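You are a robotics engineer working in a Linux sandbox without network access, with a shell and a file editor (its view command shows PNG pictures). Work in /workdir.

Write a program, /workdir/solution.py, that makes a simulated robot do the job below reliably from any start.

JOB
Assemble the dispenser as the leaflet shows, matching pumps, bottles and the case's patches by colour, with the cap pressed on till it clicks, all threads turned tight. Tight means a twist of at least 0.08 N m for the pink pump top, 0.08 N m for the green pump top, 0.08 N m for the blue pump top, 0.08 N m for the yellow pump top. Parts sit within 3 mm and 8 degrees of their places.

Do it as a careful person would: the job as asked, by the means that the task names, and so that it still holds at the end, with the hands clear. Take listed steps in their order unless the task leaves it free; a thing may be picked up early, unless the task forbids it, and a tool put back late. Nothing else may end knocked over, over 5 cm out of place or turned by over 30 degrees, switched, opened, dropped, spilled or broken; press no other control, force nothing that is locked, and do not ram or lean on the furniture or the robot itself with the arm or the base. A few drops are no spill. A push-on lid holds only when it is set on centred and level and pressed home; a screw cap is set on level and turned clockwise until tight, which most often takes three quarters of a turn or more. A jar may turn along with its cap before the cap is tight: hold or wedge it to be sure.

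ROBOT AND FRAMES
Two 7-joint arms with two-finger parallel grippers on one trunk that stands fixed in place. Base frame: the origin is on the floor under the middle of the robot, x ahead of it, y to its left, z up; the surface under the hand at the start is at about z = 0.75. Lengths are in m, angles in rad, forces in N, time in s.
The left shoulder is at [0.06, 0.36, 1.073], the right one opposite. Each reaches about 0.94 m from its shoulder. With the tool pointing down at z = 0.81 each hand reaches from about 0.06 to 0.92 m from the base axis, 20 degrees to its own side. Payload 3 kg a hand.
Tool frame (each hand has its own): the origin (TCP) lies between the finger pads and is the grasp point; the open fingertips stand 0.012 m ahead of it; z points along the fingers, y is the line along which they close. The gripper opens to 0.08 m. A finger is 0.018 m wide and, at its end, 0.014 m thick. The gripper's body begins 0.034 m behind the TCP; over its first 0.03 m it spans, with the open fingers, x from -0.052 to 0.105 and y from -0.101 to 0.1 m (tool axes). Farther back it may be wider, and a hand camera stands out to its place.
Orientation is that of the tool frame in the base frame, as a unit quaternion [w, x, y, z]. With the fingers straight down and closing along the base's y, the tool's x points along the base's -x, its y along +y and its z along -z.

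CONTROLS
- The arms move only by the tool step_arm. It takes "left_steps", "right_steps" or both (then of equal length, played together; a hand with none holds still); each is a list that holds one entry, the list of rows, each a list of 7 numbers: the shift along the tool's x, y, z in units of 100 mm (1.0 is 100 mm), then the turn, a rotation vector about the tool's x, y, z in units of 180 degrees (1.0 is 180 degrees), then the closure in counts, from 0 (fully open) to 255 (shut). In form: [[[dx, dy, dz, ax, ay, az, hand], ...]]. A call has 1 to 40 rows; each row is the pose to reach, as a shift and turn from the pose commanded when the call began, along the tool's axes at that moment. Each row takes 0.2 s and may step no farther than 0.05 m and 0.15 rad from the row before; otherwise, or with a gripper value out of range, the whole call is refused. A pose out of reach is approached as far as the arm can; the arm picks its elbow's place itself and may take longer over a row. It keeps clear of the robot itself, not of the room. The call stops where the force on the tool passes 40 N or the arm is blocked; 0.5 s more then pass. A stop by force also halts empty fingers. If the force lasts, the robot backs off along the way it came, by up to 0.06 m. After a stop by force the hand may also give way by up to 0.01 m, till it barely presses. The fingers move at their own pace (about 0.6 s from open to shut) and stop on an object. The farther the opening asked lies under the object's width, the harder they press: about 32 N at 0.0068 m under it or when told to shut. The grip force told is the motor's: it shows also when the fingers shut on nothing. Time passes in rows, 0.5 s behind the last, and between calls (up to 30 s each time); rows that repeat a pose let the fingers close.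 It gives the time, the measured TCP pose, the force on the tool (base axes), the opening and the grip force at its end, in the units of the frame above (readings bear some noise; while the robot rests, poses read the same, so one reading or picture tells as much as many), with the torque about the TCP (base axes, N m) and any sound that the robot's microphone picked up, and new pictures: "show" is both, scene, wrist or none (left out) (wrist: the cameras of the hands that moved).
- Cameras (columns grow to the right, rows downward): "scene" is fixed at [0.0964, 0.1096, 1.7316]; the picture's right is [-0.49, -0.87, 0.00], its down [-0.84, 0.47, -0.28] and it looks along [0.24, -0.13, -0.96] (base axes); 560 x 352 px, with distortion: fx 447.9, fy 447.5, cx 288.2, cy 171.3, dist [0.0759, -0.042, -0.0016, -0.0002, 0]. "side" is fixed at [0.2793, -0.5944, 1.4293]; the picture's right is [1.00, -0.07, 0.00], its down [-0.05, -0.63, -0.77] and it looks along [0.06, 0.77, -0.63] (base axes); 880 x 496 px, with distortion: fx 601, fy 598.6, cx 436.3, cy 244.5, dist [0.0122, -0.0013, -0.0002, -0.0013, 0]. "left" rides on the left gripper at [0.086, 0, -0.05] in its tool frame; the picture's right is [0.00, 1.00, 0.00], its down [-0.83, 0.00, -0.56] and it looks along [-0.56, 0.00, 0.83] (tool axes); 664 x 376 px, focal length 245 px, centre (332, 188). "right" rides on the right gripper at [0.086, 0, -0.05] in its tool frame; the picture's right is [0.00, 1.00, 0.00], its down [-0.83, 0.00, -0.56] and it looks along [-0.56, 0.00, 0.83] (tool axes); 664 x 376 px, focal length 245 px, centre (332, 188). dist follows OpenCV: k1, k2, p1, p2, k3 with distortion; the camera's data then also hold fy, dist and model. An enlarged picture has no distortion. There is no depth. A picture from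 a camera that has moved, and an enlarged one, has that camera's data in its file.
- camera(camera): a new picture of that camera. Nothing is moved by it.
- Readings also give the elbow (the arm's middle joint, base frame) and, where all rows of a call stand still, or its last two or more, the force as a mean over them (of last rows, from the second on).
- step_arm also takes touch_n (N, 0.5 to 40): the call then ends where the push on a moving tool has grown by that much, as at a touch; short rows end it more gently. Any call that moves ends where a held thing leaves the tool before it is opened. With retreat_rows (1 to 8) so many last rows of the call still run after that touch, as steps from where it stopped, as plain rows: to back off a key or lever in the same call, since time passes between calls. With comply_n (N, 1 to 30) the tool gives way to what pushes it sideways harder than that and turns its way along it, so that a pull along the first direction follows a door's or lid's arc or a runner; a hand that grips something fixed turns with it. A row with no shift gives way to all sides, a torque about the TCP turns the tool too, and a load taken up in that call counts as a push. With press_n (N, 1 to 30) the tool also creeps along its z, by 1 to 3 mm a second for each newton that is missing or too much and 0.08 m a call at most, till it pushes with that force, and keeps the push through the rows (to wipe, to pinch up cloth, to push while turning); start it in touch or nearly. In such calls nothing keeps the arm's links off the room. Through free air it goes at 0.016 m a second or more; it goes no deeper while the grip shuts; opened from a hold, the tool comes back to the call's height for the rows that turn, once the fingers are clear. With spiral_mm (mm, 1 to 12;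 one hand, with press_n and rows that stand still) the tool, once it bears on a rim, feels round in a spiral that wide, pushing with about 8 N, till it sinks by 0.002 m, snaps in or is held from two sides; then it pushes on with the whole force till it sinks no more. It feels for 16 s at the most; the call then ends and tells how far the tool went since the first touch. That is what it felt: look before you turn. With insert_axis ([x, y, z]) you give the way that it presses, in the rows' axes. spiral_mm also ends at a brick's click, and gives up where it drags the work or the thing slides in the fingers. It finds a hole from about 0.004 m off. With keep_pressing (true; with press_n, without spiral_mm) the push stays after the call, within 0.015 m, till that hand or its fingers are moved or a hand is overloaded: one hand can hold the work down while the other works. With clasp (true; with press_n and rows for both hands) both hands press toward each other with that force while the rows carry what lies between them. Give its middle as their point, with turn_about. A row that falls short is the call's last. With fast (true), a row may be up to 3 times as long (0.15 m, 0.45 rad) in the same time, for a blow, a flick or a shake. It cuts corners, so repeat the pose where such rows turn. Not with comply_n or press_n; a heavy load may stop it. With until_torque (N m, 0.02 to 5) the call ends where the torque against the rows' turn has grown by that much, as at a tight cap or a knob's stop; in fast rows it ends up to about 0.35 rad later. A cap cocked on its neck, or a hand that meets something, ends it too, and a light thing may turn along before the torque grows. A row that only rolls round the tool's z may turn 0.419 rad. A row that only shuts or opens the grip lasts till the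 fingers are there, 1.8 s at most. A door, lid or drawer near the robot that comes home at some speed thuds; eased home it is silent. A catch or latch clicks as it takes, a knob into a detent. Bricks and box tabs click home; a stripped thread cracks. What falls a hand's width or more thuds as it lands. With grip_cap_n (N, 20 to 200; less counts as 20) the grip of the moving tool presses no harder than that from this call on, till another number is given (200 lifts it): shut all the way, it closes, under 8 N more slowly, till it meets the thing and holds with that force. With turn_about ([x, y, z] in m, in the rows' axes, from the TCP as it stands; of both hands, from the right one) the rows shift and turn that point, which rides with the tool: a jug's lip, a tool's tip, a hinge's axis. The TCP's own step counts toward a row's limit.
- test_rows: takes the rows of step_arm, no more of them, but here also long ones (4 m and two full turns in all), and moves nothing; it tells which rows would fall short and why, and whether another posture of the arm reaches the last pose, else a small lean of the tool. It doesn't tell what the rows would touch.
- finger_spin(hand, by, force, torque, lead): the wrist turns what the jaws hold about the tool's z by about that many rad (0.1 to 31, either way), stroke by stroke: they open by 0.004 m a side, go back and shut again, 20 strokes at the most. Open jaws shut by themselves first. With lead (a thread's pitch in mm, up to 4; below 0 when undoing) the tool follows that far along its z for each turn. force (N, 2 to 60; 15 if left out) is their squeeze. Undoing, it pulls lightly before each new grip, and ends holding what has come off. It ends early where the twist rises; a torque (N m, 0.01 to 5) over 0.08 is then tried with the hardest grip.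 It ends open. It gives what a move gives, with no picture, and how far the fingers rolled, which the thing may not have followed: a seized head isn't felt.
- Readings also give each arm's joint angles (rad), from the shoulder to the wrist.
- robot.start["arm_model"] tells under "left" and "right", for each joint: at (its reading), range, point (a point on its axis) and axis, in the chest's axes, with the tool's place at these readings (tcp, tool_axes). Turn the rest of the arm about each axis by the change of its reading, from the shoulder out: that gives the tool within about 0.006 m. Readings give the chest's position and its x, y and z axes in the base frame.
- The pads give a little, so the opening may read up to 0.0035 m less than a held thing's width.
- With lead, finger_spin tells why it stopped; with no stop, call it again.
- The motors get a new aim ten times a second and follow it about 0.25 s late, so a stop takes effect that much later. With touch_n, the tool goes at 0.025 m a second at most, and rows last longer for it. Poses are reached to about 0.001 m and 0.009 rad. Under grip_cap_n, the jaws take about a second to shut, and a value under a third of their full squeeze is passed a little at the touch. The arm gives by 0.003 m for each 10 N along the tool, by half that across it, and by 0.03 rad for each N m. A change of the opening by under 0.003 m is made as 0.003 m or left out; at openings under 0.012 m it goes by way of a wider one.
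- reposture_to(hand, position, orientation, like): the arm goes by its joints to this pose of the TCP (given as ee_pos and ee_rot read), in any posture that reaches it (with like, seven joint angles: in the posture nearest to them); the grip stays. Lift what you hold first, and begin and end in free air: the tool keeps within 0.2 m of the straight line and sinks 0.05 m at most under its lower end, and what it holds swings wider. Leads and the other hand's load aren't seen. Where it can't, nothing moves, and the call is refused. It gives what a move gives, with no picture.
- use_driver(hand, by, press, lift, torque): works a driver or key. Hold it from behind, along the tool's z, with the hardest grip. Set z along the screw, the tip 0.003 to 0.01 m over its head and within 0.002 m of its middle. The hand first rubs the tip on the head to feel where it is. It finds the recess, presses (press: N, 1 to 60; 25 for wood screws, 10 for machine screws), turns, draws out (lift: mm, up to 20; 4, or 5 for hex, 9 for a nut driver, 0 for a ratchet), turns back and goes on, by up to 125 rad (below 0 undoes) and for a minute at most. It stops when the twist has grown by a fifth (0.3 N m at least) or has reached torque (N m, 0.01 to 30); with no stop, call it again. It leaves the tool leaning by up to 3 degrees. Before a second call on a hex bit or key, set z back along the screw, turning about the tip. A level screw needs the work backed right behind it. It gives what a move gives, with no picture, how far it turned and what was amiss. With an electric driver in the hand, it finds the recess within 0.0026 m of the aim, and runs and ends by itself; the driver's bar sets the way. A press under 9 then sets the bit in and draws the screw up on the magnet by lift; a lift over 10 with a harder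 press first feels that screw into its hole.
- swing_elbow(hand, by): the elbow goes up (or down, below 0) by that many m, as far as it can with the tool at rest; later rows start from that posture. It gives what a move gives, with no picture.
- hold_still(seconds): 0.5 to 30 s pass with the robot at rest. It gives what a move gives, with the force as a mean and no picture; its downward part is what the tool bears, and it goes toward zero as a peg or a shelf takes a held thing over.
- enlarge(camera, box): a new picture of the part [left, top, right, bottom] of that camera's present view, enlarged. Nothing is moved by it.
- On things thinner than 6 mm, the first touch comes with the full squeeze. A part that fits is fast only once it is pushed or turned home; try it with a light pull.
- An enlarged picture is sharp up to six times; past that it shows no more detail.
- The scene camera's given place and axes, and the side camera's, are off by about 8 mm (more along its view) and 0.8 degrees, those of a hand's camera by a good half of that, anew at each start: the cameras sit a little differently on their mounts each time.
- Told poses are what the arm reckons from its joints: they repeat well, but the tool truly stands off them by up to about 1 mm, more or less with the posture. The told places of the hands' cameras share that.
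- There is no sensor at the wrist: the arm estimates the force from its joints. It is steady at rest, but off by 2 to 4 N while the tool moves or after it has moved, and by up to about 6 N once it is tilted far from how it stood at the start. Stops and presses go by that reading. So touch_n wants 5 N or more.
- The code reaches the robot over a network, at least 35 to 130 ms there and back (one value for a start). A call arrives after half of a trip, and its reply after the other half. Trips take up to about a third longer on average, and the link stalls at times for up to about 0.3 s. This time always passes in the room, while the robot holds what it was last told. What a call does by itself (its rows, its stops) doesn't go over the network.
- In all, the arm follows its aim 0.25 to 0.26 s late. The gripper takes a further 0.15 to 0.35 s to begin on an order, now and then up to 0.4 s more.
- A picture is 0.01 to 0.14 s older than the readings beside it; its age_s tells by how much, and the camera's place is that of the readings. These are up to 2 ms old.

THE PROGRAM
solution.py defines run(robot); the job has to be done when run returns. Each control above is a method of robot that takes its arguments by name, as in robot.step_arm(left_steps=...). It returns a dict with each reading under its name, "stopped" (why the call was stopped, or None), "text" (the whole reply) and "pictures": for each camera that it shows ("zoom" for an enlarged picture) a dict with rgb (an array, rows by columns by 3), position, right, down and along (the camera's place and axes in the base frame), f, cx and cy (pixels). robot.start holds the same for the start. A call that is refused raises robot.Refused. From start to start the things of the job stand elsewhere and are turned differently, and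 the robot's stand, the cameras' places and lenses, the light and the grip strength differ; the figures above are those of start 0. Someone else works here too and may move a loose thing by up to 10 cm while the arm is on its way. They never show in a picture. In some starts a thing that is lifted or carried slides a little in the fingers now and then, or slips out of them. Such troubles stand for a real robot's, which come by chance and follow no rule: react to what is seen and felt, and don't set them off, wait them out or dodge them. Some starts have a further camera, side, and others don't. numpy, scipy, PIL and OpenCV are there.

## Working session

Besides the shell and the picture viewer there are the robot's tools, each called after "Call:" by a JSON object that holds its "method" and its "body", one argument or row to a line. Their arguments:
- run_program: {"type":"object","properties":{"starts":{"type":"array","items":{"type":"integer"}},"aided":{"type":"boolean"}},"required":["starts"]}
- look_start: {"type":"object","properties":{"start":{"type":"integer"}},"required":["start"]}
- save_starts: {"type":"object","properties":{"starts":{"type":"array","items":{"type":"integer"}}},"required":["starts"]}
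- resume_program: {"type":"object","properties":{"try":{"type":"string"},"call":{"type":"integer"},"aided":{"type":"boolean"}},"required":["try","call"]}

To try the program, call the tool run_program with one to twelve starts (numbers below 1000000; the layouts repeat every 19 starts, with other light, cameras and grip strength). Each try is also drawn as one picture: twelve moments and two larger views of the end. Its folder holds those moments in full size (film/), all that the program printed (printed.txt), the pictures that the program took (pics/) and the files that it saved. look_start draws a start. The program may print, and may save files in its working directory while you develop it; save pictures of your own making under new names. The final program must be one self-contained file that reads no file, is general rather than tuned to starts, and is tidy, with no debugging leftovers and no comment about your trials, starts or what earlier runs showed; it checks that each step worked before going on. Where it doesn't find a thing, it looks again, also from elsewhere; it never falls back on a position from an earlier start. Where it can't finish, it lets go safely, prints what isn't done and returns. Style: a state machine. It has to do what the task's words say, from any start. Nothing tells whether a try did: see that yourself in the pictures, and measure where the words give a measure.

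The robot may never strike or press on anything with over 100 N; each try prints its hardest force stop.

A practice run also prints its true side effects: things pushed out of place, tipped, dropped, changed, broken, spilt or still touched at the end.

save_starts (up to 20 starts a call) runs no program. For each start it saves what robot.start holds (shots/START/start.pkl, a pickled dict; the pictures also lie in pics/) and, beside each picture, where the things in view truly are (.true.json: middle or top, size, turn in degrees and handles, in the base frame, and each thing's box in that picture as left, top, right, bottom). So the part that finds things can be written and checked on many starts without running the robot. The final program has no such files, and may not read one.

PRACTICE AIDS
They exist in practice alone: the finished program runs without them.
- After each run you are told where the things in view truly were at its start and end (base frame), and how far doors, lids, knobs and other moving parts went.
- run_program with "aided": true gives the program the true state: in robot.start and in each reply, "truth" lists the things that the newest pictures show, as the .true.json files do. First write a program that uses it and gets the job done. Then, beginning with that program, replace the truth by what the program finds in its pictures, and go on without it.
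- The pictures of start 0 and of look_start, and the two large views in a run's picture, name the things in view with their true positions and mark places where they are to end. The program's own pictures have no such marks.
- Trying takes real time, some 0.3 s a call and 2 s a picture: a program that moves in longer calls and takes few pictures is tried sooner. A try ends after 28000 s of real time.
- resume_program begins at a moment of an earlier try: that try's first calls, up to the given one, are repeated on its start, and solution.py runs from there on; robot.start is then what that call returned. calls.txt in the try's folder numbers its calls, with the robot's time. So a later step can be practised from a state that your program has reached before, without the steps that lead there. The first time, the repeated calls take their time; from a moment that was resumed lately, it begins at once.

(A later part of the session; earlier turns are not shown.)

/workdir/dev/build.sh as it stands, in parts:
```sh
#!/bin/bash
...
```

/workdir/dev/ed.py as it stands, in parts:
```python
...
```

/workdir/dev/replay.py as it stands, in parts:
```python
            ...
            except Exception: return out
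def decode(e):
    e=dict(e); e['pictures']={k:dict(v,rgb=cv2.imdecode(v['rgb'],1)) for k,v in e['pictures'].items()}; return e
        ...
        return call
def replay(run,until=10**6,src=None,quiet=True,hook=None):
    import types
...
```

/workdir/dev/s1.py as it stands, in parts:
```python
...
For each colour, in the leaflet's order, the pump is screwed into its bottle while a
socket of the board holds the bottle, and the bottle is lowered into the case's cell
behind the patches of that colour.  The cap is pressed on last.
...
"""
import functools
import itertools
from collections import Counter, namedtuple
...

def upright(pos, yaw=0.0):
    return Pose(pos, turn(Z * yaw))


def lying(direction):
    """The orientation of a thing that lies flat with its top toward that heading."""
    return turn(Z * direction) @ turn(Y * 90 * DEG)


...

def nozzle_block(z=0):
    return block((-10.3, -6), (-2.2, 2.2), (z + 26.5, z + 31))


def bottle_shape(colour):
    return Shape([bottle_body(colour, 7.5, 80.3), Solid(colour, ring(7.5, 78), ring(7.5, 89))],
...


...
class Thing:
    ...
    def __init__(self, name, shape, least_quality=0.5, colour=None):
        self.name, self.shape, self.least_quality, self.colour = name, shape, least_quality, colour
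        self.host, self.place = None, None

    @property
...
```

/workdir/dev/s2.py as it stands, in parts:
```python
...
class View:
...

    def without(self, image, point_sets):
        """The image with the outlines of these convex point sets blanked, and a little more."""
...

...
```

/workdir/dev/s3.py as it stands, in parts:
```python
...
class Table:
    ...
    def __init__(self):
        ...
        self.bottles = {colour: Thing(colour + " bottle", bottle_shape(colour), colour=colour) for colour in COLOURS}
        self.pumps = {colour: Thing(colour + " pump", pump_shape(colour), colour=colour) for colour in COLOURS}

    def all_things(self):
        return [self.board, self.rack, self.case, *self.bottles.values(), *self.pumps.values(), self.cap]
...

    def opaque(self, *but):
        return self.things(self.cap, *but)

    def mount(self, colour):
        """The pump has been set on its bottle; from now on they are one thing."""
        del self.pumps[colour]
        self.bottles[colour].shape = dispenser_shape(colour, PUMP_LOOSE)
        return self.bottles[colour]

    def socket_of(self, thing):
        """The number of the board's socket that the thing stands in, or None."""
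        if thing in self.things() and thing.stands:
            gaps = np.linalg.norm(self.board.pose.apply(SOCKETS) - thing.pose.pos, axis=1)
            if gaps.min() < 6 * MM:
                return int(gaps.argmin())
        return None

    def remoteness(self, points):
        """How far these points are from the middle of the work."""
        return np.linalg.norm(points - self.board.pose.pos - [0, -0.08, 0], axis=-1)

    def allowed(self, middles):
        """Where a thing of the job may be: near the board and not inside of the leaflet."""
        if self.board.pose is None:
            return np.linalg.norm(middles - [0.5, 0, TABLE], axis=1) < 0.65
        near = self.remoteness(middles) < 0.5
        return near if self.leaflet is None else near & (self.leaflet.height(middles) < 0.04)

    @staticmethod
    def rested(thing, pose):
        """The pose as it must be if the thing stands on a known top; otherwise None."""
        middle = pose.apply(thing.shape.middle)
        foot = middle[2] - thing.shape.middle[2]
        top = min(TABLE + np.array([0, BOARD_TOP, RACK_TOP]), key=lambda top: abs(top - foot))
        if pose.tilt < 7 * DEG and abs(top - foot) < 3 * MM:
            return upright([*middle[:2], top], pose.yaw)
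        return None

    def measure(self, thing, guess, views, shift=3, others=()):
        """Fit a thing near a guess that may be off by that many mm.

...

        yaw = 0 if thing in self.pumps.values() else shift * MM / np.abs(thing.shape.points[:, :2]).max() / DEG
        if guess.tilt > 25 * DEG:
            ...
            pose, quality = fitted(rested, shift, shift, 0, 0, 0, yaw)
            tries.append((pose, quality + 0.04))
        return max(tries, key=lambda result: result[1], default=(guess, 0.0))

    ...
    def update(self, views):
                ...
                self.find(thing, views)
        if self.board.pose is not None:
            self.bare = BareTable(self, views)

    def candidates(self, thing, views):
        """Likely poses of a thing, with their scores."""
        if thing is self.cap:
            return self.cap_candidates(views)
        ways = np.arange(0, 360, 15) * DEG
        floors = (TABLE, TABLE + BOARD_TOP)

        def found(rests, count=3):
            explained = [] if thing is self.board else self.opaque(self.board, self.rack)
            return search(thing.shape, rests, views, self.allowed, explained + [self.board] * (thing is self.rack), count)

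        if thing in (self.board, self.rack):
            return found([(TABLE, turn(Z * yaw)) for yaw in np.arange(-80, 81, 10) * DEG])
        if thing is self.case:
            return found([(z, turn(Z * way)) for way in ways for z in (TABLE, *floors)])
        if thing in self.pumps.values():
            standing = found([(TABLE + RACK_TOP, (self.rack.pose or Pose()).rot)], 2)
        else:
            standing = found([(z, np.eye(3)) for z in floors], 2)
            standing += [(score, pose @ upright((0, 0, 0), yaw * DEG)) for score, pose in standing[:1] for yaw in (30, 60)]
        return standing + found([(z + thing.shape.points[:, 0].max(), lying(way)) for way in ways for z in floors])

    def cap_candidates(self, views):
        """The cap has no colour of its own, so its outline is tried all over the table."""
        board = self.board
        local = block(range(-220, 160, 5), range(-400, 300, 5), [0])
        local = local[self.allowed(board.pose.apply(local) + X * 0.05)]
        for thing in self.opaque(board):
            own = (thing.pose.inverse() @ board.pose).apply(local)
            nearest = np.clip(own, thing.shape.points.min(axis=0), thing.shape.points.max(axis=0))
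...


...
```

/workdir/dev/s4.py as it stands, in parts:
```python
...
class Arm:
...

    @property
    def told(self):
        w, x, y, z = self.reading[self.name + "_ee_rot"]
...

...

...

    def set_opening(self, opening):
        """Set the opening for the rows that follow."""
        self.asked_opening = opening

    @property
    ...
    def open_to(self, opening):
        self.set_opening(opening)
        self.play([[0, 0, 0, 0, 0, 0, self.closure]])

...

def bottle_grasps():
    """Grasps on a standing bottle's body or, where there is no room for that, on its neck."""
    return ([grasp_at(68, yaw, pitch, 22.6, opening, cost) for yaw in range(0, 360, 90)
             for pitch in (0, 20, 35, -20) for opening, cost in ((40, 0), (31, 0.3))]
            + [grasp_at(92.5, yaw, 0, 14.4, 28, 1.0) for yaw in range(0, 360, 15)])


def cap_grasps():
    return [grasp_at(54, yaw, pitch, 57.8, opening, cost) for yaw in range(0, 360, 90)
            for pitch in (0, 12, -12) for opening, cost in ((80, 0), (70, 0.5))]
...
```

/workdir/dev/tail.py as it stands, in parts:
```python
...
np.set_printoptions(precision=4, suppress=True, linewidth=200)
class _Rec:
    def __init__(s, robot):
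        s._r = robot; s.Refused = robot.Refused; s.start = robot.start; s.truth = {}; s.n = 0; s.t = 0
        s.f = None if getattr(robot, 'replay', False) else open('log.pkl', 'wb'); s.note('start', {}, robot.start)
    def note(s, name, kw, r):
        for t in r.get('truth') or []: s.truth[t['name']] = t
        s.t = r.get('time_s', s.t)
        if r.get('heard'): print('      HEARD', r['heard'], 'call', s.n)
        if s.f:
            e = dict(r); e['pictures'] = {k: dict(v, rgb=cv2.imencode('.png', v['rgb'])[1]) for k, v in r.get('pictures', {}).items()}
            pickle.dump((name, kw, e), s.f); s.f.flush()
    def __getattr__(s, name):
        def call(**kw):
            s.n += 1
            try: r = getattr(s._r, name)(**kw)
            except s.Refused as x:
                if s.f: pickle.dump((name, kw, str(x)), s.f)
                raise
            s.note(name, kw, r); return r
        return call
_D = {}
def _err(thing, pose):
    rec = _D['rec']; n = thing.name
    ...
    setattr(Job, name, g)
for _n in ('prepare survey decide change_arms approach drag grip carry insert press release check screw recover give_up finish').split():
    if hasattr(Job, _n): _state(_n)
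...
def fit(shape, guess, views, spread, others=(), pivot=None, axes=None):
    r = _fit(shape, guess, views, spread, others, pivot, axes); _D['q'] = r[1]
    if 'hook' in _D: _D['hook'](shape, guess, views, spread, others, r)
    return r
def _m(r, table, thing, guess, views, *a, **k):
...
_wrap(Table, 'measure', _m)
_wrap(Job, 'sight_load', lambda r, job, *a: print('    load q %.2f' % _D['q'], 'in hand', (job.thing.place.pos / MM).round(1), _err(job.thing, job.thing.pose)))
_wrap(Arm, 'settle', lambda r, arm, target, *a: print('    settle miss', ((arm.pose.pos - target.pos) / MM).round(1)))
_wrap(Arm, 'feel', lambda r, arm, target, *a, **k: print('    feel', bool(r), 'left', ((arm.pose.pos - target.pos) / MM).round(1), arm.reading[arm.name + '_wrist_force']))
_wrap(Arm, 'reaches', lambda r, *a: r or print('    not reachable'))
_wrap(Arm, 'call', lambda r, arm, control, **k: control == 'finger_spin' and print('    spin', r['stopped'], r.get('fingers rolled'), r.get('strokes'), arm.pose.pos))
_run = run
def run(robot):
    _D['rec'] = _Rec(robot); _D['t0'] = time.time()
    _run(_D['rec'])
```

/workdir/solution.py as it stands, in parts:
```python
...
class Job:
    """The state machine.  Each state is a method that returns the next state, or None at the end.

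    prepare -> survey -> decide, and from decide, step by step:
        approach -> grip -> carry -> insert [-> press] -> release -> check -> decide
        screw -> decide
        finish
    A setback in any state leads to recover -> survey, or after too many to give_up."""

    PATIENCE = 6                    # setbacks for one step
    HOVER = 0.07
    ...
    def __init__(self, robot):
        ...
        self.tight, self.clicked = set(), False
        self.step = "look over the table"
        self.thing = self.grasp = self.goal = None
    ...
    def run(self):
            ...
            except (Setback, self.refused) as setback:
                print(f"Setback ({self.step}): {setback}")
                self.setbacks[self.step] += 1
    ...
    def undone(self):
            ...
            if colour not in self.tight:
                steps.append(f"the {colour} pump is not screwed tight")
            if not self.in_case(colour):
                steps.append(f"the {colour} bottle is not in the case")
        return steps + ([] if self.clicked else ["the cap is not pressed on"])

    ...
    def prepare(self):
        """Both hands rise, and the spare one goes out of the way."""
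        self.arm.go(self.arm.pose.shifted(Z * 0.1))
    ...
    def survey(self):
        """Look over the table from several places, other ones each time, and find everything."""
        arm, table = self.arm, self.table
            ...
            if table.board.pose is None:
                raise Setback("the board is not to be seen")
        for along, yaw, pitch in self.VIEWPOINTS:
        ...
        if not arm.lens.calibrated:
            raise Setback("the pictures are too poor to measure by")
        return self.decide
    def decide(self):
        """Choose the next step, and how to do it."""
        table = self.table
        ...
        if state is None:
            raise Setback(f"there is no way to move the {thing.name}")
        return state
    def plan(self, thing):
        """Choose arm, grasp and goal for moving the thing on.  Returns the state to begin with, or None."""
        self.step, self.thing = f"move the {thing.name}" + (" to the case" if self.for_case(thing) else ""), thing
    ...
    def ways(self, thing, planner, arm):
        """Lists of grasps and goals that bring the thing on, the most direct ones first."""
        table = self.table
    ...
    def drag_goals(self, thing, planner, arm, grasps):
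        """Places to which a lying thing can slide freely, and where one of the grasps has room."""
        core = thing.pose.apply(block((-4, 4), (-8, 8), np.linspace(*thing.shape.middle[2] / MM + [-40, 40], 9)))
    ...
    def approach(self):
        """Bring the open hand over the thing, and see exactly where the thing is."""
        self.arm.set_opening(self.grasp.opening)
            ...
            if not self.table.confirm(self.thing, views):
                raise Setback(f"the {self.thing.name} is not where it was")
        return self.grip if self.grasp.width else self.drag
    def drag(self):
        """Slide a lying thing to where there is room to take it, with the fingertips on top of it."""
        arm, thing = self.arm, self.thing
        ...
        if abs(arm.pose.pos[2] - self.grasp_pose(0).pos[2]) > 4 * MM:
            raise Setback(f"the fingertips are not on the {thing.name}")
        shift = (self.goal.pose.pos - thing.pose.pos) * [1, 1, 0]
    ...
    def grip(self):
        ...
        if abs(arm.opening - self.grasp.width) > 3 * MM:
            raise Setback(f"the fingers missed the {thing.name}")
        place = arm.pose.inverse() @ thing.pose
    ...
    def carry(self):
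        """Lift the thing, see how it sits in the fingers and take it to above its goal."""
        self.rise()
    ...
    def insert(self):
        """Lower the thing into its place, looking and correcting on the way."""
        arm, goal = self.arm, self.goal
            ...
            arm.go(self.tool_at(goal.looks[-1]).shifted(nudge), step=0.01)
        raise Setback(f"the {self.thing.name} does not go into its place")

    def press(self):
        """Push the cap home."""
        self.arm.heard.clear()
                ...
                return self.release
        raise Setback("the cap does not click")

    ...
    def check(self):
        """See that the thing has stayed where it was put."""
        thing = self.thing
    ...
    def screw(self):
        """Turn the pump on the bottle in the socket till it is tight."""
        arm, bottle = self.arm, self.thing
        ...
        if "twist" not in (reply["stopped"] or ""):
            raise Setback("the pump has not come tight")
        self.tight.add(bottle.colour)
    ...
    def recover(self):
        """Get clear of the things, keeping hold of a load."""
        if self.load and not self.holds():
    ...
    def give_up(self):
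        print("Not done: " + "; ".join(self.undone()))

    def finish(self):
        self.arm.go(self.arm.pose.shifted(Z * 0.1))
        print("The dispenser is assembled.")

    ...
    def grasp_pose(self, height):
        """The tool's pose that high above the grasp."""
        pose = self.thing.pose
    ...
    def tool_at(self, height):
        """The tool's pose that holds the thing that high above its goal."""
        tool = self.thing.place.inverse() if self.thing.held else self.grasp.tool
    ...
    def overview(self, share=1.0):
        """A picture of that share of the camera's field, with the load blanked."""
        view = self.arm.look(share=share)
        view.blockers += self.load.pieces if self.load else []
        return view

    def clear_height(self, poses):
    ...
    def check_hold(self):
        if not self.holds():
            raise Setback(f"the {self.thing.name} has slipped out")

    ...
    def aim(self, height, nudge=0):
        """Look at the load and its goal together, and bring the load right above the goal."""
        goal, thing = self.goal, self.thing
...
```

View /workdir/v1.png

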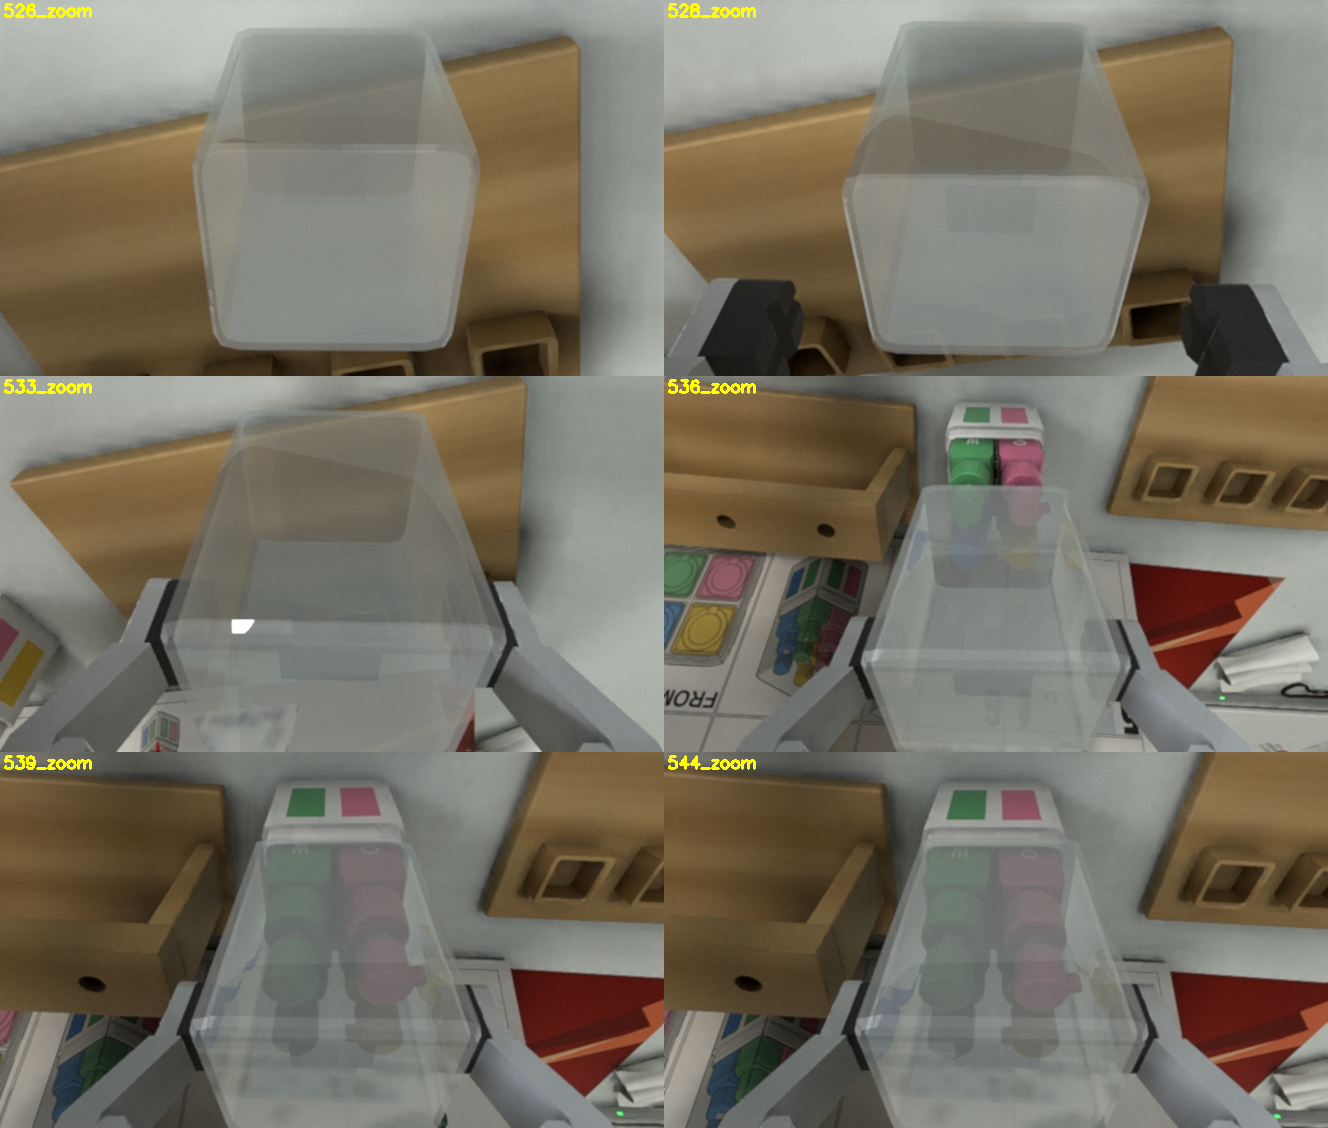

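```bash
cd /workdir; cat > /tmp/e.py <<'EOF'
exec(open('/workdir/dev/ed.py').read())
# ---- s1
between('s1','def nozzle_block','def bottle_shape','')
sub('s1','''def upright(pos, yaw=0.0):
    return Pose(pos, turn(Z * yaw))
''','''def upright(pos, yaw=0.0):
    return Pose(pos, turn(Z * yaw))


def spun(pose, angle):
    """The pose turned about its own long axis."""
    return pose @ upright((0, 0, 0), angle)
''')
# ---- s3
sub('s3','''        self.pumps = {colour: Thing(colour + " pump", pump_shape(colour), colour=colour) for colour in COLOURS}
''','''        self.pumps = {colour: Thing(colour + " pump", pump_shape(colour), colour=colour) for colour in COLOURS}
        self.tight = set()
''')
between('s3','    def opaque(self, *but):','    def remoteness','''    def opaque(self, *but):
        return self.things(self.cap, *but)

    def is_pump(self, thing):
        return thing in self.pumps.values()

    def is_dispenser(self, thing):
        """Is it a bottle with its pump screwed tight?"""
        return thing.colour in self.tight

    def home(self, thing):
        """What the thing goes into, and its place there."""
        if thing is self.cap:
            return self.case, Z * CAP_SEAT
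        if self.is_pump(thing):
            return self.bottles[thing.colour], Z * PUMP_LOOSE
        return self.case, np.array([*np.multiply(CELLS[thing.colour], CELL_OFFSET), CASE_FLOOR])

    def at_home(self, thing):
        host, place = self.home(thing)
        known = self.things()
        return (thing in known and host in known and thing.stands
                and np.linalg.norm(host.pose.apply(place) - thing.pose.pos) < 7 * MM)

    def note_arrivals(self):
        """A pump on its bottle is one thing with it from now on, and a dispenser goes along with the case."""
        for colour, bottle in self.bottles.items():
            pump = self.pumps.get(colour)
            if pump is not None and self.at_home(pump):
                nozzle = pump.pose.yaw - THREAD_TURN - bottle.pose.yaw      # where it will point once it is tight
                bottle.put(spun(bottle.pose, nozzle - wrap(nozzle, 90 * DEG)))
                bottle.shape = dispenser_shape(colour, PUMP_LOOSE)
                del self.pumps[colour]
            elif self.is_dispenser(bottle) and self.at_home(bottle):
                bottle.put(Pose(self.home(bottle)[1]), self.case)

    def in_socket(self, thing):
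        if thing not in self.things() or not thing.stands:
            return False
        gaps = self.board.pose.apply(SOCKETS) - thing.pose.pos
        return np.linalg.norm(gaps[:, :2], axis=1).min() < 12 * MM and abs(gaps[0, 2]) < 6 * MM

''')
sub('s3','''        yaw = 0 if thing in self.pumps.values() else''','''        yaw = 0 if self.is_pump(thing) else''')
sub('s3','''            tries.append((pose, quality + 0.04))''','''            tries.append((pose, quality + 0.08))''')
sub('s3','''        if self.board.pose is not None:
            self.bare = BareTable(self, views)
''','''        if self.board.pose is not None:
            self.note_arrivals()
            self.bare = BareTable(self, views)
''')
between('s3','''        if thing is self.cap:
            return self.cap_candidates(views)
        ways''','    def cap_candidates','''        ways = np.arange(0, 360, 15) * DEG
        floors = (TABLE, TABLE + BOARD_TOP)

        def found(rests, count=3):
            explained = [] if thing is self.board else self.opaque(self.board, self.rack)
            return search(thing.shape, rests, views, self.allowed, explained + [self.board] * (thing is self.rack), count)

        if thing in (self.board, self.rack):
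            return found([(TABLE, turn(Z * yaw)) for yaw in np.arange(-80, 81, 10) * DEG])
        if thing is self.case:
            return found([(z, turn(Z * way)) for way in ways for z in (TABLE, *floors)])
        host, place = self.home(thing)
        at_home = [(0.5, host.pose @ Pose(place))] if thing.handled and host.pose is not None else []
        if thing is self.cap:
            return at_home + self.cap_candidates(views)
        if self.is_pump(thing):
            rot = (self.rack.pose or Pose()).rot
            standing = [(score, Pose(pose.pos, rot)) for score, pose in found([(TABLE + RACK_TOP, rot)], 2)]
        else:
            standing = found([(z, np.eye(3)) for z in floors], 2)
            standing += [(score, spun(pose, yaw * DEG)) for score, pose in standing[:1] for yaw in (30, 60)]
        return at_home + standing + found([(z + thing.shape.points[:, 0].max(), lying(way))
                                           for way in ways for z in floors])

''')
sub('s1','''        self.host, self.place = None, None
''','''        self.host, self.place, self.handled = None, None, False
''')
# ---- s4
sub('s4','''def bottle_grasps():
    """Grasps on a standing bottle's body or, where there is no room for that, on its neck."""
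    return ([grasp_at(68, yaw, pitch, 22.6, opening, cost) for yaw in range(0, 360, 90)
             for pitch in (0, 20, 35, -20) for opening, cost in ((40, 0), (31, 0.3))]
            + [grasp_at(92.5, yaw, 0, 14.4, 28, 1.0) for yaw in range(0, 360, 15)])
''','''def body_grasps(pitches):
    return [grasp_at(68, yaw, pitch, 22.6, opening, cost) for yaw in range(0, 360, 90)
            for pitch in pitches for opening, cost in ((40, 0), (31, 0.3))]


def neck_grasps():
    return [grasp_at(92.5, yaw, 0, 14.4, 28, 1.0) for yaw in range(0, 360, 15)]
''')
sub('s4','''    return [grasp_at(54, yaw, pitch, 57.8, opening, cost) for yaw''','''    return [grasp_at(54, yaw, pitch, 57.8, opening, cost + abs(pitch) / 8) for yaw''')
between('s4','''    def set_opening(self, opening):''','''    @property
    def closure''','')
sub('s4','''        self.set_opening(opening)
''','''        self.asked_opening = opening
''')
EOF
python3 /tmp/e.py
cat > dev/s5.py <<'EOF'


# ----------------------------------------------------------------------------- the job

class Job:
    """The state machine.  Each state is a method that returns the next state, or None at the end.

    prepare -> survey -> decide, and from decide, step by step:
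        approach -> grip -> carry -> insert [-> press] -> release -> check -> decide
        approach -> drag -> decide
        approach -> screw -> decide
        change_arms -> decide
        finish
    A setback in any state leads to recover -> survey, or after too many to give_up."""

    PATIENCE = 7                    # setbacks for one step
    MOST_MOVES = 12                 # moves for one step
    HOVER = 0.07
    CRUISE = TABLE + 0.125          # the hand and its load cross the table above this height
    TIGHT_TWIST = 0.15
    # where the camera looks, along the board (m), and the tool's yaw and pitch (degrees)
    VIEWPOINTS = [(0.03, 0, 20), (-0.05, 45, 5), (-0.15, 0, -15), (-0.29, 0, 15), (-0.11, -55, 15), (0.0, -100, 0)]
    # what is added to the aim, in turn, when a thing catches on the rim of its place
    NUDGES = np.array([(0, 0), (0, 0), (1, 0), (-1, 0), (0, 1), (0, -1), (2, 0), (-2, 0)]) * 1.1 * MM

    def __init__(self, robot):
        self.refused = robot.Refused
        self.arm, self.spare = Arm(robot, "left"), Arm(robot, "right")
        self.table = Table()
        self.step = "look over the table"
        self.thing = self.grasp = self.goal = None
        self.action = None              # the state that follows the approach
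        self.origin = None              # the tool's pose when it took its load
        self.seat = None                # the load's place in the hand, as last known for sure
        self.screwed, self.clicked = Counter(), False
        self.setbacks, self.moves, self.surveys = Counter(), Counter(), 0

    def run(self):
        state = self.prepare
        while state is not None:
            try:
                state = state()
            except (Setback, self.refused) as setback:
                print(f"Setback ({self.step}): {setback}")
                self.setbacks[self.step] += 1
                state = self.recover if self.setbacks[self.step] < self.PATIENCE else self.give_up

    # -- what is known

    @property
    def load(self):
        return self.thing if self.thing is not None and self.thing.held else None

    def in_case(self, colour):
        return self.table.bottles[colour].host is self.table.case

    def undone(self):
        steps = []
        for colour in COLOURS:
            if colour not in self.table.tight:
                steps.append(f"the {colour} pump is not screwed tight")
            if not self.in_case(colour):
                steps.append(f"the {colour} bottle is not in the case")
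        return steps + ([] if self.clicked else ["the cap is not pressed on"])

    # -- states that look and think

    def prepare(self):
        """Both hands rise, and the spare one goes out of the way."""
        self.arm.go(self.arm.pose.shifted(Z * 0.1))
        self.spare.go(self.spare.pose.shifted(Z * 0.1), self.spare.rest)
        return self.survey

    def survey(self):
        """Look over the table from several places, other ones each time, and find everything."""
        arm, table = self.arm, self.table
        wander = np.random.default_rng(self.surveys).uniform(-1, 1, 4) * min(self.surveys, 2)
        self.surveys += 1
        views = []
        if table.board.pose is None:
            for x, y in ((0.36, 0.15), (0.55, 0.05)):
                arm.go(Pose([x + 0.04 * wander[0], y + 0.1 * wander[1], 1.18], pointing_down(0, 15 * DEG)))
                views.append(self.overview())
            table.find(table.board, views)
            if table.board.pose is None:
                raise Setback("the board is not to be seen")
        for along, yaw, pitch in self.VIEWPOINTS:
            point = table.board.pose.pos + [0.02 + 0.02 * wander[0], along + 0.03 * wander[1], 0.04]
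            pose = arm.viewpoint(point, yaw + 12 * wander[2], pitch + 4 * wander[3], self.survey_height())
            if arm.strain(pose) < np.inf:
                arm.go(pose)
                views += [self.overview(), self.overview(0.5)]
        if not arm.lens.calibrated:
            points = calibrate(arm.lens, views)
            table.leaflet = table.leaflet or Leaflet.among(points, views)
        table.update(views)
        if not arm.lens.calibrated:
            raise Setback("the pictures are too poor to measure by")
        if table.board.pose is None:
            raise Setback("the board is not to be seen")
        return self.decide

    def decide(self):
        """Choose the next step, and how to do it."""
        table = self.table
        if not self.undone():
            return self.finish
        if self.moves[self.step] > self.MOST_MOVES:
            return self.give_up
        if self.load:
            return self.plan(self.load) or self.put_back
        for colour, bottle in table.bottles.items():
            if colour not in table.tight and bottle.pose is not None and not table.in_socket(bottle):
                state = self.plan(bottle)
                if state:
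                    return state
        colour = next((colour for colour in COLOURS if not self.in_case(colour)), None)
        if colour is None:
            state = self.plan(table.cap)
        elif colour in table.tight or not table.in_socket(table.bottles[colour]):
            state = self.plan(table.bottles[colour])
        elif colour in table.pumps:
            state = self.plan(table.pumps[colour])
        else:
            state = self.plan_screwing(table.bottles[colour])
        if state is None:
            raise Setback(f"there is no way to get at the {self.thing.name}")
        return state

    def change_arms(self):
        self.arm.go(self.arm.pose.shifted(Z * max(0, self.survey_height() - self.arm.pose.pos[2])), self.arm.rest)
        self.arm, self.spare = self.spare, self.arm
        self.arm.go(Pose([0.36, 0.2 * np.sign(self.arm.shoulder[1]), 1.18], pointing_down()))
        return self.decide if self.arm.lens.calibrated else self.survey

    # -- planning

    def plan(self, thing):
        """Choose arm, grasp and goal for moving the thing on.  Returns the state to begin with, or None."""
        table = self.table
        for_case = thing is table.cap or table.is_dispenser(thing)
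        self.step, self.thing = f"move the {thing.name}" + " to the case" * for_case, thing
        for needed in [thing] + [table.home(thing)[0]] * (for_case or table.is_pump(thing)):
            if needed.pose is None:
                raise Setback(f"the {needed.name} is not to be seen")
        planner = Planner(table, thing)
        for arm in [self.arm] if thing.held else sorted((self.arm, self.spare), key=lambda arm: arm.name):
            for grasps, goals in self.ways(thing, planner, arm):
                if thing.held:
                    grasps = [self.grasp._replace(tool=thing.place.inverse())]
                choices = planner.choices(arm, grasps, goals)
                if choices and arm is not self.arm:
                    return self.change_arms
                skip = max(0, self.setbacks[self.step] - 1)
                for _, self.grasp, self.goal in choices[skip:] + choices[:skip]:
                    ends = [self.tool_at(self.goal.looks[0]), self.tool_at(0)]
                    if not thing.held:
                        ends = [self.grasp_pose(self.HOVER), self.grasp_pose(0), self.grasp_pose(0.11)] + ends
                    if arm.reaches(*ends):
                        self.moves[self.step] += 1
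                        self.action = self.grip if self.grasp.width else self.drag
                        return self.carry if thing.held else self.approach
        return None

    def plan_screwing(self, bottle):
        """Choose a grasp on the pump's collar from which the hand has room to turn."""
        self.step, self.thing, self.action = f"screw the {bottle.colour} pump tight", bottle, self.screw
        planner = Planner(self.table, bottle)

        def cost(arm, yaw):
            return sum(planner.cost(arm, bottle.pose @ screwing_grasp(yaw + swing).tool, 0.032)
                       for swing in range(-90, 11, 20))

        for arm in (self.arm, self.spare):
            least, yaw = min((cost(arm, yaw), yaw) for yaw in range(0, 360, 15))
            if least < np.inf:
                self.grasp = screwing_grasp(yaw)
                return self.approach if arm is self.arm else self.change_arms
        return None

    def ways(self, thing, planner, arm):
        """Lists of grasps and goals that bring the thing on, the most direct ones first."""
        table = self.table
        host, place = table.home(thing)
        if thing is table.cap:
            upright_grasps, hold = cap_grasps(), (50, 57.8, 80)
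            goals = [Goal(upright(place, yaw), host, (70 * MM, 14 * MM), 4 * MM) for yaw in QUARTERS]
        elif table.is_pump(thing):
            upright_grasps, hold = collar_grasps(0), (10, 19, 36)
            front = (table.case.pose or host.pose).yaw - host.pose.yaw
            goals = [Goal(upright(place, yaw + THREAD_TURN), host, (84 * MM, 30 * MM), 2.5 * MM,
                          0.15 * abs(wrap(yaw - front))) for yaw in QUARTERS]
        elif table.is_dispenser(thing):
            upright_grasps, hold = collar_grasps(PUMP_TIGHT), (88, 19, 36)
            goals = [Goal(upright(place, yaw), host, (118 * MM, 62 * MM), 8 * MM, 4.0 * bool(yaw))
                     for yaw in QUARTERS]
        else:
            bare = thing.colour in table.pumps
            upright_grasps = body_grasps((0, 20, 35, -20)) + neck_grasps() if bare else body_grasps([45])
            hold, goals = (66, 22.6, 38), self.socket_goals(thing, planner)
        if thing.stands and not thing.held:
            yield upright_grasps, goals
            return
        yield raising_grasps(*hold), goals
        spots = planner.relief.free_spots(0.06, thing.middle, 40)[::2]
        if not table.is_pump(thing):
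            yield raising_grasps(*hold), [Goal(upright(spot, yaw), cost=np.linalg.norm(spot - thing.middle))
                                          for spot in spots for yaw in np.arange(0, 360, 30) * DEG]
        goals = []
        for spot, way in itertools.product(spots, np.arange(0, 360, 45) * DEG):
            rot = lying(way)
            place = Pose(spot + Z * thing.shape.points[:, 0].max() - rot @ thing.shape.middle, rot)
            cost = min(planner.cost(arm, place @ grasp.tool, grasp.opening) for grasp in raising_grasps(*hold))
            goals.append(Goal(place, cost=3 * cost))
        heights = [hold[0]] if hold[1] < 20 else [45, 25, 12, 66]
        yield shifting_grasps(heights, *hold[1:]), goals
        if not thing.held:
            grasps = raising_grasps(*hold) + shifting_grasps(heights, *hold[1:])
            yield dragging_grasps(heights[:3], hold[1] * MM), self.drag_goals(thing, planner, arm, grasps)

    def drag_goals(self, thing, planner, arm, grasps):
        """Places to which a lying thing can slide freely, and where one of the grasps has room."""
        core = thing.pose.apply(block((-4, 4), (-8, 8), np.linspace(*thing.shape.middle[2] / MM + [-40, 40], 9)))
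        goals = []
        for length, way in itertools.product((0.04, 0.07, 0.1), np.arange(0, 360, 15) * DEG):
            shift = turn(Z * way) @ X * length
            rubs = sum(planner.relief.blocked(core + shift * share) for share in np.arange(0.005, length, 0.005) / length)
            place = thing.pose.shifted(shift)
            cost = min(planner.cost(arm, place @ grasp.tool, grasp.opening) + grasp.cost for grasp in grasps)
            goals.append(Goal(place, cost=cost + 10 * rubs + 10 * length))
        return goals

    def socket_goals(self, bottle, planner):
        board = self.table.board
        goals = []
        for socket in SOCKETS:
            mouth = board.pose.apply(socket + block((-11, 0, 11), (-11, 0, 11), [19]))
            if planner.relief.lift(mouth, 0) < 0:
                goals += [Goal(upright(socket, yaw), board, (45 * MM, 18 * MM), 6 * MM,
                               np.linalg.norm(mouth[4] - bottle.middle)) for yaw in QUARTERS]
        return goals

    # -- states that move a thing

    def approach(self):
        """Bring the open hand over the thing, and see exactly where the thing is."""
        self.arm.asked_opening = self.grasp.opening
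        self.travel(self.grasp_pose(self.HOVER))
        views = []
        for height in (self.HOVER, 0.03):
            self.arm.go(self.grasp_pose(height), step=0.02)
            views.append(self.arm.look(self.thing.points))
            if not self.table.confirm(self.thing, views):
                raise Setback(f"the {self.thing.name} is not where it was")
        return self.action

    def drag(self):
        """Slide a lying thing to where there is room to take it, with the fingertips on top of it."""
        arm, thing = self.arm, self.thing
        arm.lower(self.grasp_pose(-5 * MM), 8 * MM)
        if abs(arm.pose.pos[2] - self.grasp_pose(0).pos[2]) > 4 * MM:
            raise Setback(f"the fingertips are not on the {thing.name}")
        shift = (self.goal.pose.pos - thing.pose.pos) * [1, 1, 0]
        arm.follow([arm.pose] * 3 + arm.path(arm.pose, arm.pose.shifted(shift), 5 * MM), press_n=7)
        thing.put(thing.pose.shifted(shift))
        arm.go(arm.pose.shifted(Z * 0.1), step=0.02)
        views = [arm.look(), arm.look(thing.points)]
        self.table.find(thing, views)
        return self.decide

    def grip(self):
        arm, thing = self.arm, self.thing
        self.descend()
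        arm.open_to(0)
        if abs(arm.opening - self.grasp.width) > 3 * MM:
            raise Setback(f"the fingers missed the {thing.name}")
        place = arm.pose.inverse() @ thing.pose
        self.origin, self.seat = arm.pose, place.shifted(-Y * place.apply(self.grasp.tool.pos[2] * Z)[1])
        thing.put(self.seat, arm)
        thing.handled = True
        return self.carry

    def carry(self):
        """Lift the thing, see how it sits in the fingers and take it to above its goal."""
        pose = self.arm.pose
        self.arm.go(pose.shifted(Z * max(0.02, self.clear_height([pose]) - pose.pos[2])), step=0.015)
        self.sight_load(self.arm.look(self.thing.points))
        self.travel(self.tool_at(self.goal.looks[0]))
        return self.insert

    def insert(self):
        """Lower the thing into its place, looking and correcting on the way."""
        arm, goal = self.arm, self.goal
        for upper, lower in zip(goal.looks, goal.looks[1:]):
            self.aim(upper)
            if not arm.lower(self.tool_at(lower), 3 * MM):
                raise Setback(f"the {self.thing.name} was stopped on its way down")
        for nudge in self.NUDGES:
            nudge = turn(Z * arm.yaw(arm.pose)) @ [*nudge, 0]
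            self.aim(goal.looks[-1], nudge)
            arm.lower(self.tool_at(-4 * MM).shifted(nudge), goal.slack + 4 * MM)
            self.check_hold()
            if self.thing.pose.pos[2] - goal.pose.pos[2] < goal.slack:
                return self.press if self.thing is self.table.cap and goal.host is not None else self.release
            if goal.host is None:
                break
            arm.go(self.tool_at(goal.looks[-1]).shifted(nudge), step=0.01)
        raise Setback(f"the {self.thing.name} does not go into its place")

    def press(self):
        """Push the cap home."""
        for force in (18, 30):
            self.arm.feel(self.arm.pose.shifted(-Z * 16 * MM), force, MM)
            self.clicked = any("snap" in sound or "click" in sound for sound in self.arm.heard)
            if self.clicked:
                return self.release
        raise Setback("the cap does not click")

    def release(self):
        self.arm.open_to(release_opening(self.grasp))
        self.thing.put(self.goal.pose)
        self.arm.go(self.arm.pose.shifted(Z * self.HOVER), step=0.015)
        return self.check

    def check(self):
        """See that the thing has stayed where it was put."""
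        if not self.table.confirm(self.thing, [self.arm.look(self.thing.points)], 2) and not self.clicked:
            raise Setback(f"the {self.thing.name} is not where it was put")
        self.table.note_arrivals()
        return self.decide

    def screw(self):
        """Turn the pump on the bottle in the socket till it is tight."""
        arm, bottle = self.arm, self.thing
        self.descend()
        reply = arm.call("finger_spin", hand=arm.name, by=12, force=20, torque=self.TIGHT_TWIST,
                         lead=THREAD_PITCH / MM)
        self.screwed[bottle.colour] += abs(reply["fingers rolled"])
        arm.go(arm.pose.shifted(Z * 0.04), step=0.015)
        if "twist" not in (reply["stopped"] or ""):
            raise Setback("the pump has not come tight")
        self.table.tight.add(bottle.colour)
        bottle.shape = dispenser_shape(bottle.colour, PUMP_TIGHT)
        return self.decide

    # -- states that end a step or the job

    def recover(self):
        """Get clear of the things, keeping hold of a load."""
        if self.load and not self.holds():
            self.load.put(None)
        if not self.load and self.grasp:
            self.arm.open_to(self.grasp.opening)
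        self.arm.go(self.arm.pose.shifted(Z * max(0, self.survey_height() - self.arm.pose.pos[2])), step=0.02)
        return self.survey

    def put_back(self):
        """Set the load down where it was taken from, and let go."""
        arm, thing = self.arm, self.thing
        self.travel(self.origin.shifted(Z * 0.1))
        arm.lower(self.origin, 2 * MM)
        arm.open_to(release_opening(self.grasp))
        thing.put(thing.pose)
        return self.recover

    def give_up(self):
        try:
            if self.load and self.holds():
                self.put_back()
            self.recover()
        except (Setback, self.refused) as setback:
            print(f"The hand could not get clear: {setback}")
        print("Not done: " + "; ".join(self.undone()) + ".")

    def finish(self):
        self.arm.go(self.arm.pose.shifted(Z * 0.1))
        print("The dispenser is assembled.")

    # -- moves and looks that the states share

    def grasp_pose(self, height):
        """The tool's pose that high above the grasp."""
        pose = self.thing.pose
        return (pose @ self.grasp.tool).shifted((pose.axis if self.thing.stands else Z) * height)

    def tool_at(self, height):
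        """The tool's pose that holds the thing that high above its goal."""
        tool = self.thing.place.inverse() if self.thing.held else self.grasp.tool
        return (self.goal.pose @ tool).shifted(Z * height)

    def survey_height(self):
        return 1.16 if self.load else 1.06

    def overview(self, share=1.0):
        """A picture of that share of the camera's field, with the load blanked."""
        view = self.arm.look(share=share)
        view.blockers += self.load.pieces if self.load else []
        return view

    def clear_height(self, poses, least=TABLE):
        """The height at which the tool passes these poses clear of everything, and above that level."""
        relief = Relief(self.table)
        points = finger_points(round(max(self.arm.opening, self.arm.asked_opening), 3))
        if self.load:
            points = np.vstack([points, self.load.place.apply(surface_points(self.load.shape.points, 0.01))])
        heights = []
        for pose in poses:
            everything = np.vstack([pose.apply(points), self.arm.bulk(pose)])
            heights.append(pose.pos[2] + max(relief.lift(everything), least - everything[:, 2].min()))
        return max(heights)

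    def travel(self, target):
        """Go to the target: up, across and down."""
        start = self.arm.pose
        far = np.linalg.norm((target.pos - start.pos)[:2]) > 0.02
        height = self.clear_height([start] + self.arm.path(start, target, 0.01, 0.06), self.CRUISE if far else TABLE)
        up, over = (pose.shifted(Z * max(0, height - pose.pos[2])) for pose in (start, target))
        self.arm.go(up, over)
        if over.pos[2] > target.pos[2]:
            self.arm.go(target, step=0.02)

    def descend(self):
        """Bring the open fingers down round the thing."""
        self.arm.go(self.grasp_pose(0.02), step=0.02)
        if not self.arm.lower(self.grasp_pose(0), 2 * MM):
            raise Setback("the hand was stopped on its way down")

    def holds(self):
        return abs(self.arm.opening - self.grasp.width) < 4 * MM

    def check_hold(self):
        if not self.holds():
            raise Setback(f"the {self.thing.name} has slipped out")

    def sight_load(self, view):
        """Measure how the thing sits in the fingers: about as it did, unless it has plainly slid."""
        self.check_hold()
        thing, tool = self.thing, self.arm.pose
        guess = tool @ self.seat
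        across = unit(np.cross(tool.rot[:, 1], guess.axis))
        axes = np.c_[across, np.cross(guess.axis, across), guess.axis]
        roll = 0 if self.table.is_pump(thing) else 1.5 if self.grasp.width < 20 * MM else 0.5
        (near, near_quality), (far, far_quality) = (
            fit(thing.shape, guess, [view], spread, self.table.opaque(), tool.pos, axes)
            for spread in ((0.5, 0.3, 0.3, 0.5, 0.8, roll), (3, 0.5, 4, 0.7, 6, 3 * roll)))
        if far_quality > max(near_quality + 0.12, 0.5):
            self.seat = tool.inverse() @ far
            near = far
        thing.put(tool.inverse() @ near, self.arm)

    def aim(self, height, nudge=0):
        """Look at the load and its goal together, and bring the load right above the goal."""
        goal, thing = self.goal, self.thing
        view = self.arm.look(np.vstack([thing.points] + ([goal.mouth] if goal.host else [])))
        behind = goal.host.pieces if goal.host is not None and thing is self.table.cap else []
        self.sight_load(view.blocked(behind))       # the case's edges would pass for the clear cap's
        if goal.host is not None and not self.table.confirm(goal.host, [view], 2, [thing]):
            raise Setback(f"the {goal.host.name} is not where it was")
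        self.arm.settle(self.tool_at(height).shifted(nudge), 0.5 * MM)


def run(robot):
    Job(robot).run()
EOF
cat > /tmp/e.py <<'EOF'
exec(open('/workdir/dev/ed.py').read())
sub('s4','''def cap_grasps():''','''def screwing_grasp(yaw):
    return grasp_at(PUMP_LOOSE / MM + 14, yaw, 0, 19, 32)


def cap_grasps():''')
sub('s2','''    def without(self, image, point_sets):''','''    def blocked(self, point_sets):
        """The same view, less what lies within the outlines of these convex point sets."""
        view = copy.copy(self)
        view.maps = dict(self.maps, open=self.without(self.map("open"), point_sets))
        return view

    def without(self, image, point_sets):''')
sub('s1','import functools\n','import copy\nimport functools\n')
sub('s5','''        view = self.arm.look(share=share)
        view.blockers += self.load.pieces if self.load else []
        return view
''','''        return self.arm.look(share=share).blocked(self.load.pieces if self.load else [])
''')
sub('s5','''        thing.handled = True
''','''        thing.handled = True
        arm.heard.clear()
''')
# tail
between('tail','class _Rec:','_D = {}','''class _Rec:
    def __init__(s, robot):
        s._r = robot; s.Refused = robot.Refused; s.start = robot.start; s.truth = {}; s.n = 0; s.t = 0
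        s.live = not getattr(robot, 'replay', False); s.note('start', {}, robot.start)
    def dump(s, x):
        if s.live:
            with open('log.pkl', 'ab') as f: pickle.dump(x, f)
    def note(s, name, kw, r):
        for t in r.get('truth') or []: s.truth[t['name']] = t
        s.t = r.get('time_s', s.t); s.last = r
        if r.get('heard'): print('      HEARD', r['heard'], 'call', s.n)
        e = dict(r); e['pictures'] = {k: {a: b for a, b in v.items() if a != 'rgb'} for k, v in r.get('pictures', {}).items()}
        s.dump((name, kw, e))
    def __getattr__(s, name):
        def call(**kw):
            s.n += 1
            try: r = getattr(s._r, name)(**kw)
            except s.Refused as x:
                s.dump((name, kw, str(x))); raise
            s.note(name, kw, r); return r
        return call
''')
sub('tail',"'prepare survey decide change_arms approach drag grip carry insert press release check screw recover give_up finish'","'prepare survey decide change_arms approach drag grip carry insert press release check screw recover put_back give_up finish'")
sub('tail',"""    if 'hook' in _D: _D['hook'](shape, guess, views, spread, others, r)
""","""    _D['qq'] = _D.get('qq', [])[-1:] + [round(r[1], 2)]
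    if 'hook' in _D: _D['hook'](shape, guess, views, spread, others, r, pivot, axes)
""")
sub('tail',"print('    load q %.2f' % _D['q'], 'in hand'","print('    load q', *_D['qq'], 'in hand'")
sub('tail',"r or print('    not reachable')","r or print('    not reachable', str(_D['rec'].last.get(a[0].name + ' hand would fall short'))[:200])")
sub('tail',"""    _run(_D['rec'])
""","""    _run(_D['rec'])
    if _D['rec'].live:
        print('END calls %d t=%.0f r=%.0f' % (_D['rec'].n, _D['rec'].t, time.time() - _D['t0']))
""")
sub('tail',"""def run(robot):
    _D['rec']""","""_print = print; _brief = []
def print(*a, **k):
    line = ' '.join(map(str, a))
    if not _D['rec'].live: return _print(line)
    with open('trace.txt', 'a') as f: f.write(line + '\\n')
    if not line.startswith(('[', '  ')) or 'HEARD' in line: _print('[%d]' % _D['rec'].n, line[:150])
def run(robot):
    _D['rec']""")
between('replay','def decode','def replay','''def pictures(run,L):
    import glob
    fs=[f for f in sorted(glob.glob(f'/workdir/runs/{run}/pics/*.png'),key=lambda f:int(f.split('/')[-1].split('_')[0])) if not f.split('/')[-1].startswith('000_')]
    calls=[i for i,(n,k,e) in enumerate(L) if i and not isinstance(e,str) and e['pictures']]
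    return dict(zip(calls,fs))
class Robot:
    replay=True
    class Refused(Exception): pass
    def __init__(s,run,until): s.L=entries(run); s.P=pictures(run,s.L); s.start=s.L[0][2]; s.n=0; s.until=until
    def __getattr__(s,name):
        if name.startswith('__'): raise AttributeError(name)
        def call(**kw):
            s.n+=1
            if s.n>s.until or s.n>=len(s.L): raise Stop()
            n,k,e=s.L[s.n]
            if {n,name}!={'camera','enlarge'} and n!=name: print('DIVERGED at',s.n,n,name,file=sys.stderr); raise Stop()
            if isinstance(e,str): raise s.Refused(e)
            e=dict(e)
            if e['pictures']:
                p=dict(list(e['pictures'].values())[0],rgb=cv2.imread(s.P[s.n])[...,::-1].copy()); e['pictures']={k:p for k in('left','right','zoom')}
            return e
        return call
''')
EOF
python3 /tmp/e.py; dev/build.sh; cat dev/plan.py; grep -n "fingers rolled" -r runs/*/printed.txt | head -2 | cut -c1-300
```

```text
1883 solution.py
import sys,os; exec(open('/workdir/dev/vz.py').read())
for _f in ('s4','s5'): exec(compile(open(f'/workdir/dev/{_f}.py').read(),_f+'.py','exec'))
class Fake:
    class Refused(Exception): pass
    start={}
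def get_table(s):
    f=f'/tmp/tab{s}.pkl'
    if os.path.exists(f) and not os.environ.get('FRESH'): return pickle.load(open(f,'rb'))
    L=load(f'009_start{s}'); lens=Lens(); t0=time.time()
    ov=[View(p,lens,0.08) for e,p in pics(L,'over')]; V=[View(p,lens,0.08) for tag in('cal','calz') for e,p in pics(L,tag)]
    table=Table(); table.find(table.board,ov); pts=calibrate(lens,ov+V); table.leaflet=Leaflet.among(pts,ov+V); table.update(ov+V)
    T=truth(s); out=[]
    for th in table.all_things():
        key={'board': 'bottle board', 'rack': 'pump rack', 'case': 'dispenser case', 'cap': 'dispenser cap'}.get(th.name) or th.name.replace('bottle', 'travel bottle').replace('pump', 'pump top')
        dz = {'bottle': 0.0445, 'pump': -0.0185, 'case': 0.03, 'cap': 0.0345, 'board': 0.013, 'rack': 0.044}[th.name.split()[-1]]
        out.append(th.name+(' NONE' if th.pose is None else ' ?' if key not in T else ' %.1f'%np.linalg.norm((th.pose.apply(Z*dz)-T[key]['centre'])/MM)))
    print('start',s,'cpu %.0f'%(time.time()-t0),', '.join(out))
    pickle.dump(table,open(f,'wb')); return table
if __name__=='__main__':
  for s in map(int,sys.argv[1:]):
    job=Job(Fake()); job.table=table=get_table(s); Arm.reaches=lambda *a:True
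    for k in range(30):
        t0=time.time()
        try: st=job.decide()
        except Setback as e: print('   SETBACK',job.step,e); break
        if st==job.finish: break
        if st==job.change_arms: job.arm,job.spare=job.spare,job.arm; print('   change arms'); continue
        th,a=job.thing,job.arm
        if st==job.screw: job.tight.add(th.colour); th.shape=dispenser_shape(th.colour,PUMP_TIGHT); continue
        pl=Planner(table,th); p,q=job.grasp_pose(0),job.tool_at(0)
        print('   %-36s'%job.step,'grasp',(job.grasp.tool.pos/MM).round(0),'open %.0f'%(job.grasp.opening/MM),'yaw %.0f lean %.0f'%(a.yaw(p)/DEG,180-p.tilt/DEG),'-> yaw %.0f lean %.0f'%(a.yaw(q)/DEG,180-q.tilt/DEG),job.goal.host.name if job.goal.host else job.goal.pose.pos,'cost %.1f %.1f %.1f'%(job.grasp.cost,pl.cost(a,p,job.grasp.opening),pl.goal_cost(a,job.grasp,job.goal)),'cpu %.1f'%(time.time()-t0))
        g=job.goal
        if g.host is table.case: th.put(g.place,g.host)
        else: th.put(g.pose)
        if th in table.pumps.values() and g.host: table.mount(th.colour)
        if th is table.cap and g.host: job.clicked=True
runs/006_start0/printed.txt:17:t=80.8 left [0.4159 0.2472 0.859 ]  F [0.6, -0.4, -0.4] T [0.11, 0.12, -0.01] w 0.031 0.0 {'stopped': None, 'fingers rolled': 1.501, 'strokes': 2}
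runs/006_start0/printed.txt:43:fingers rolled: 1.501
```

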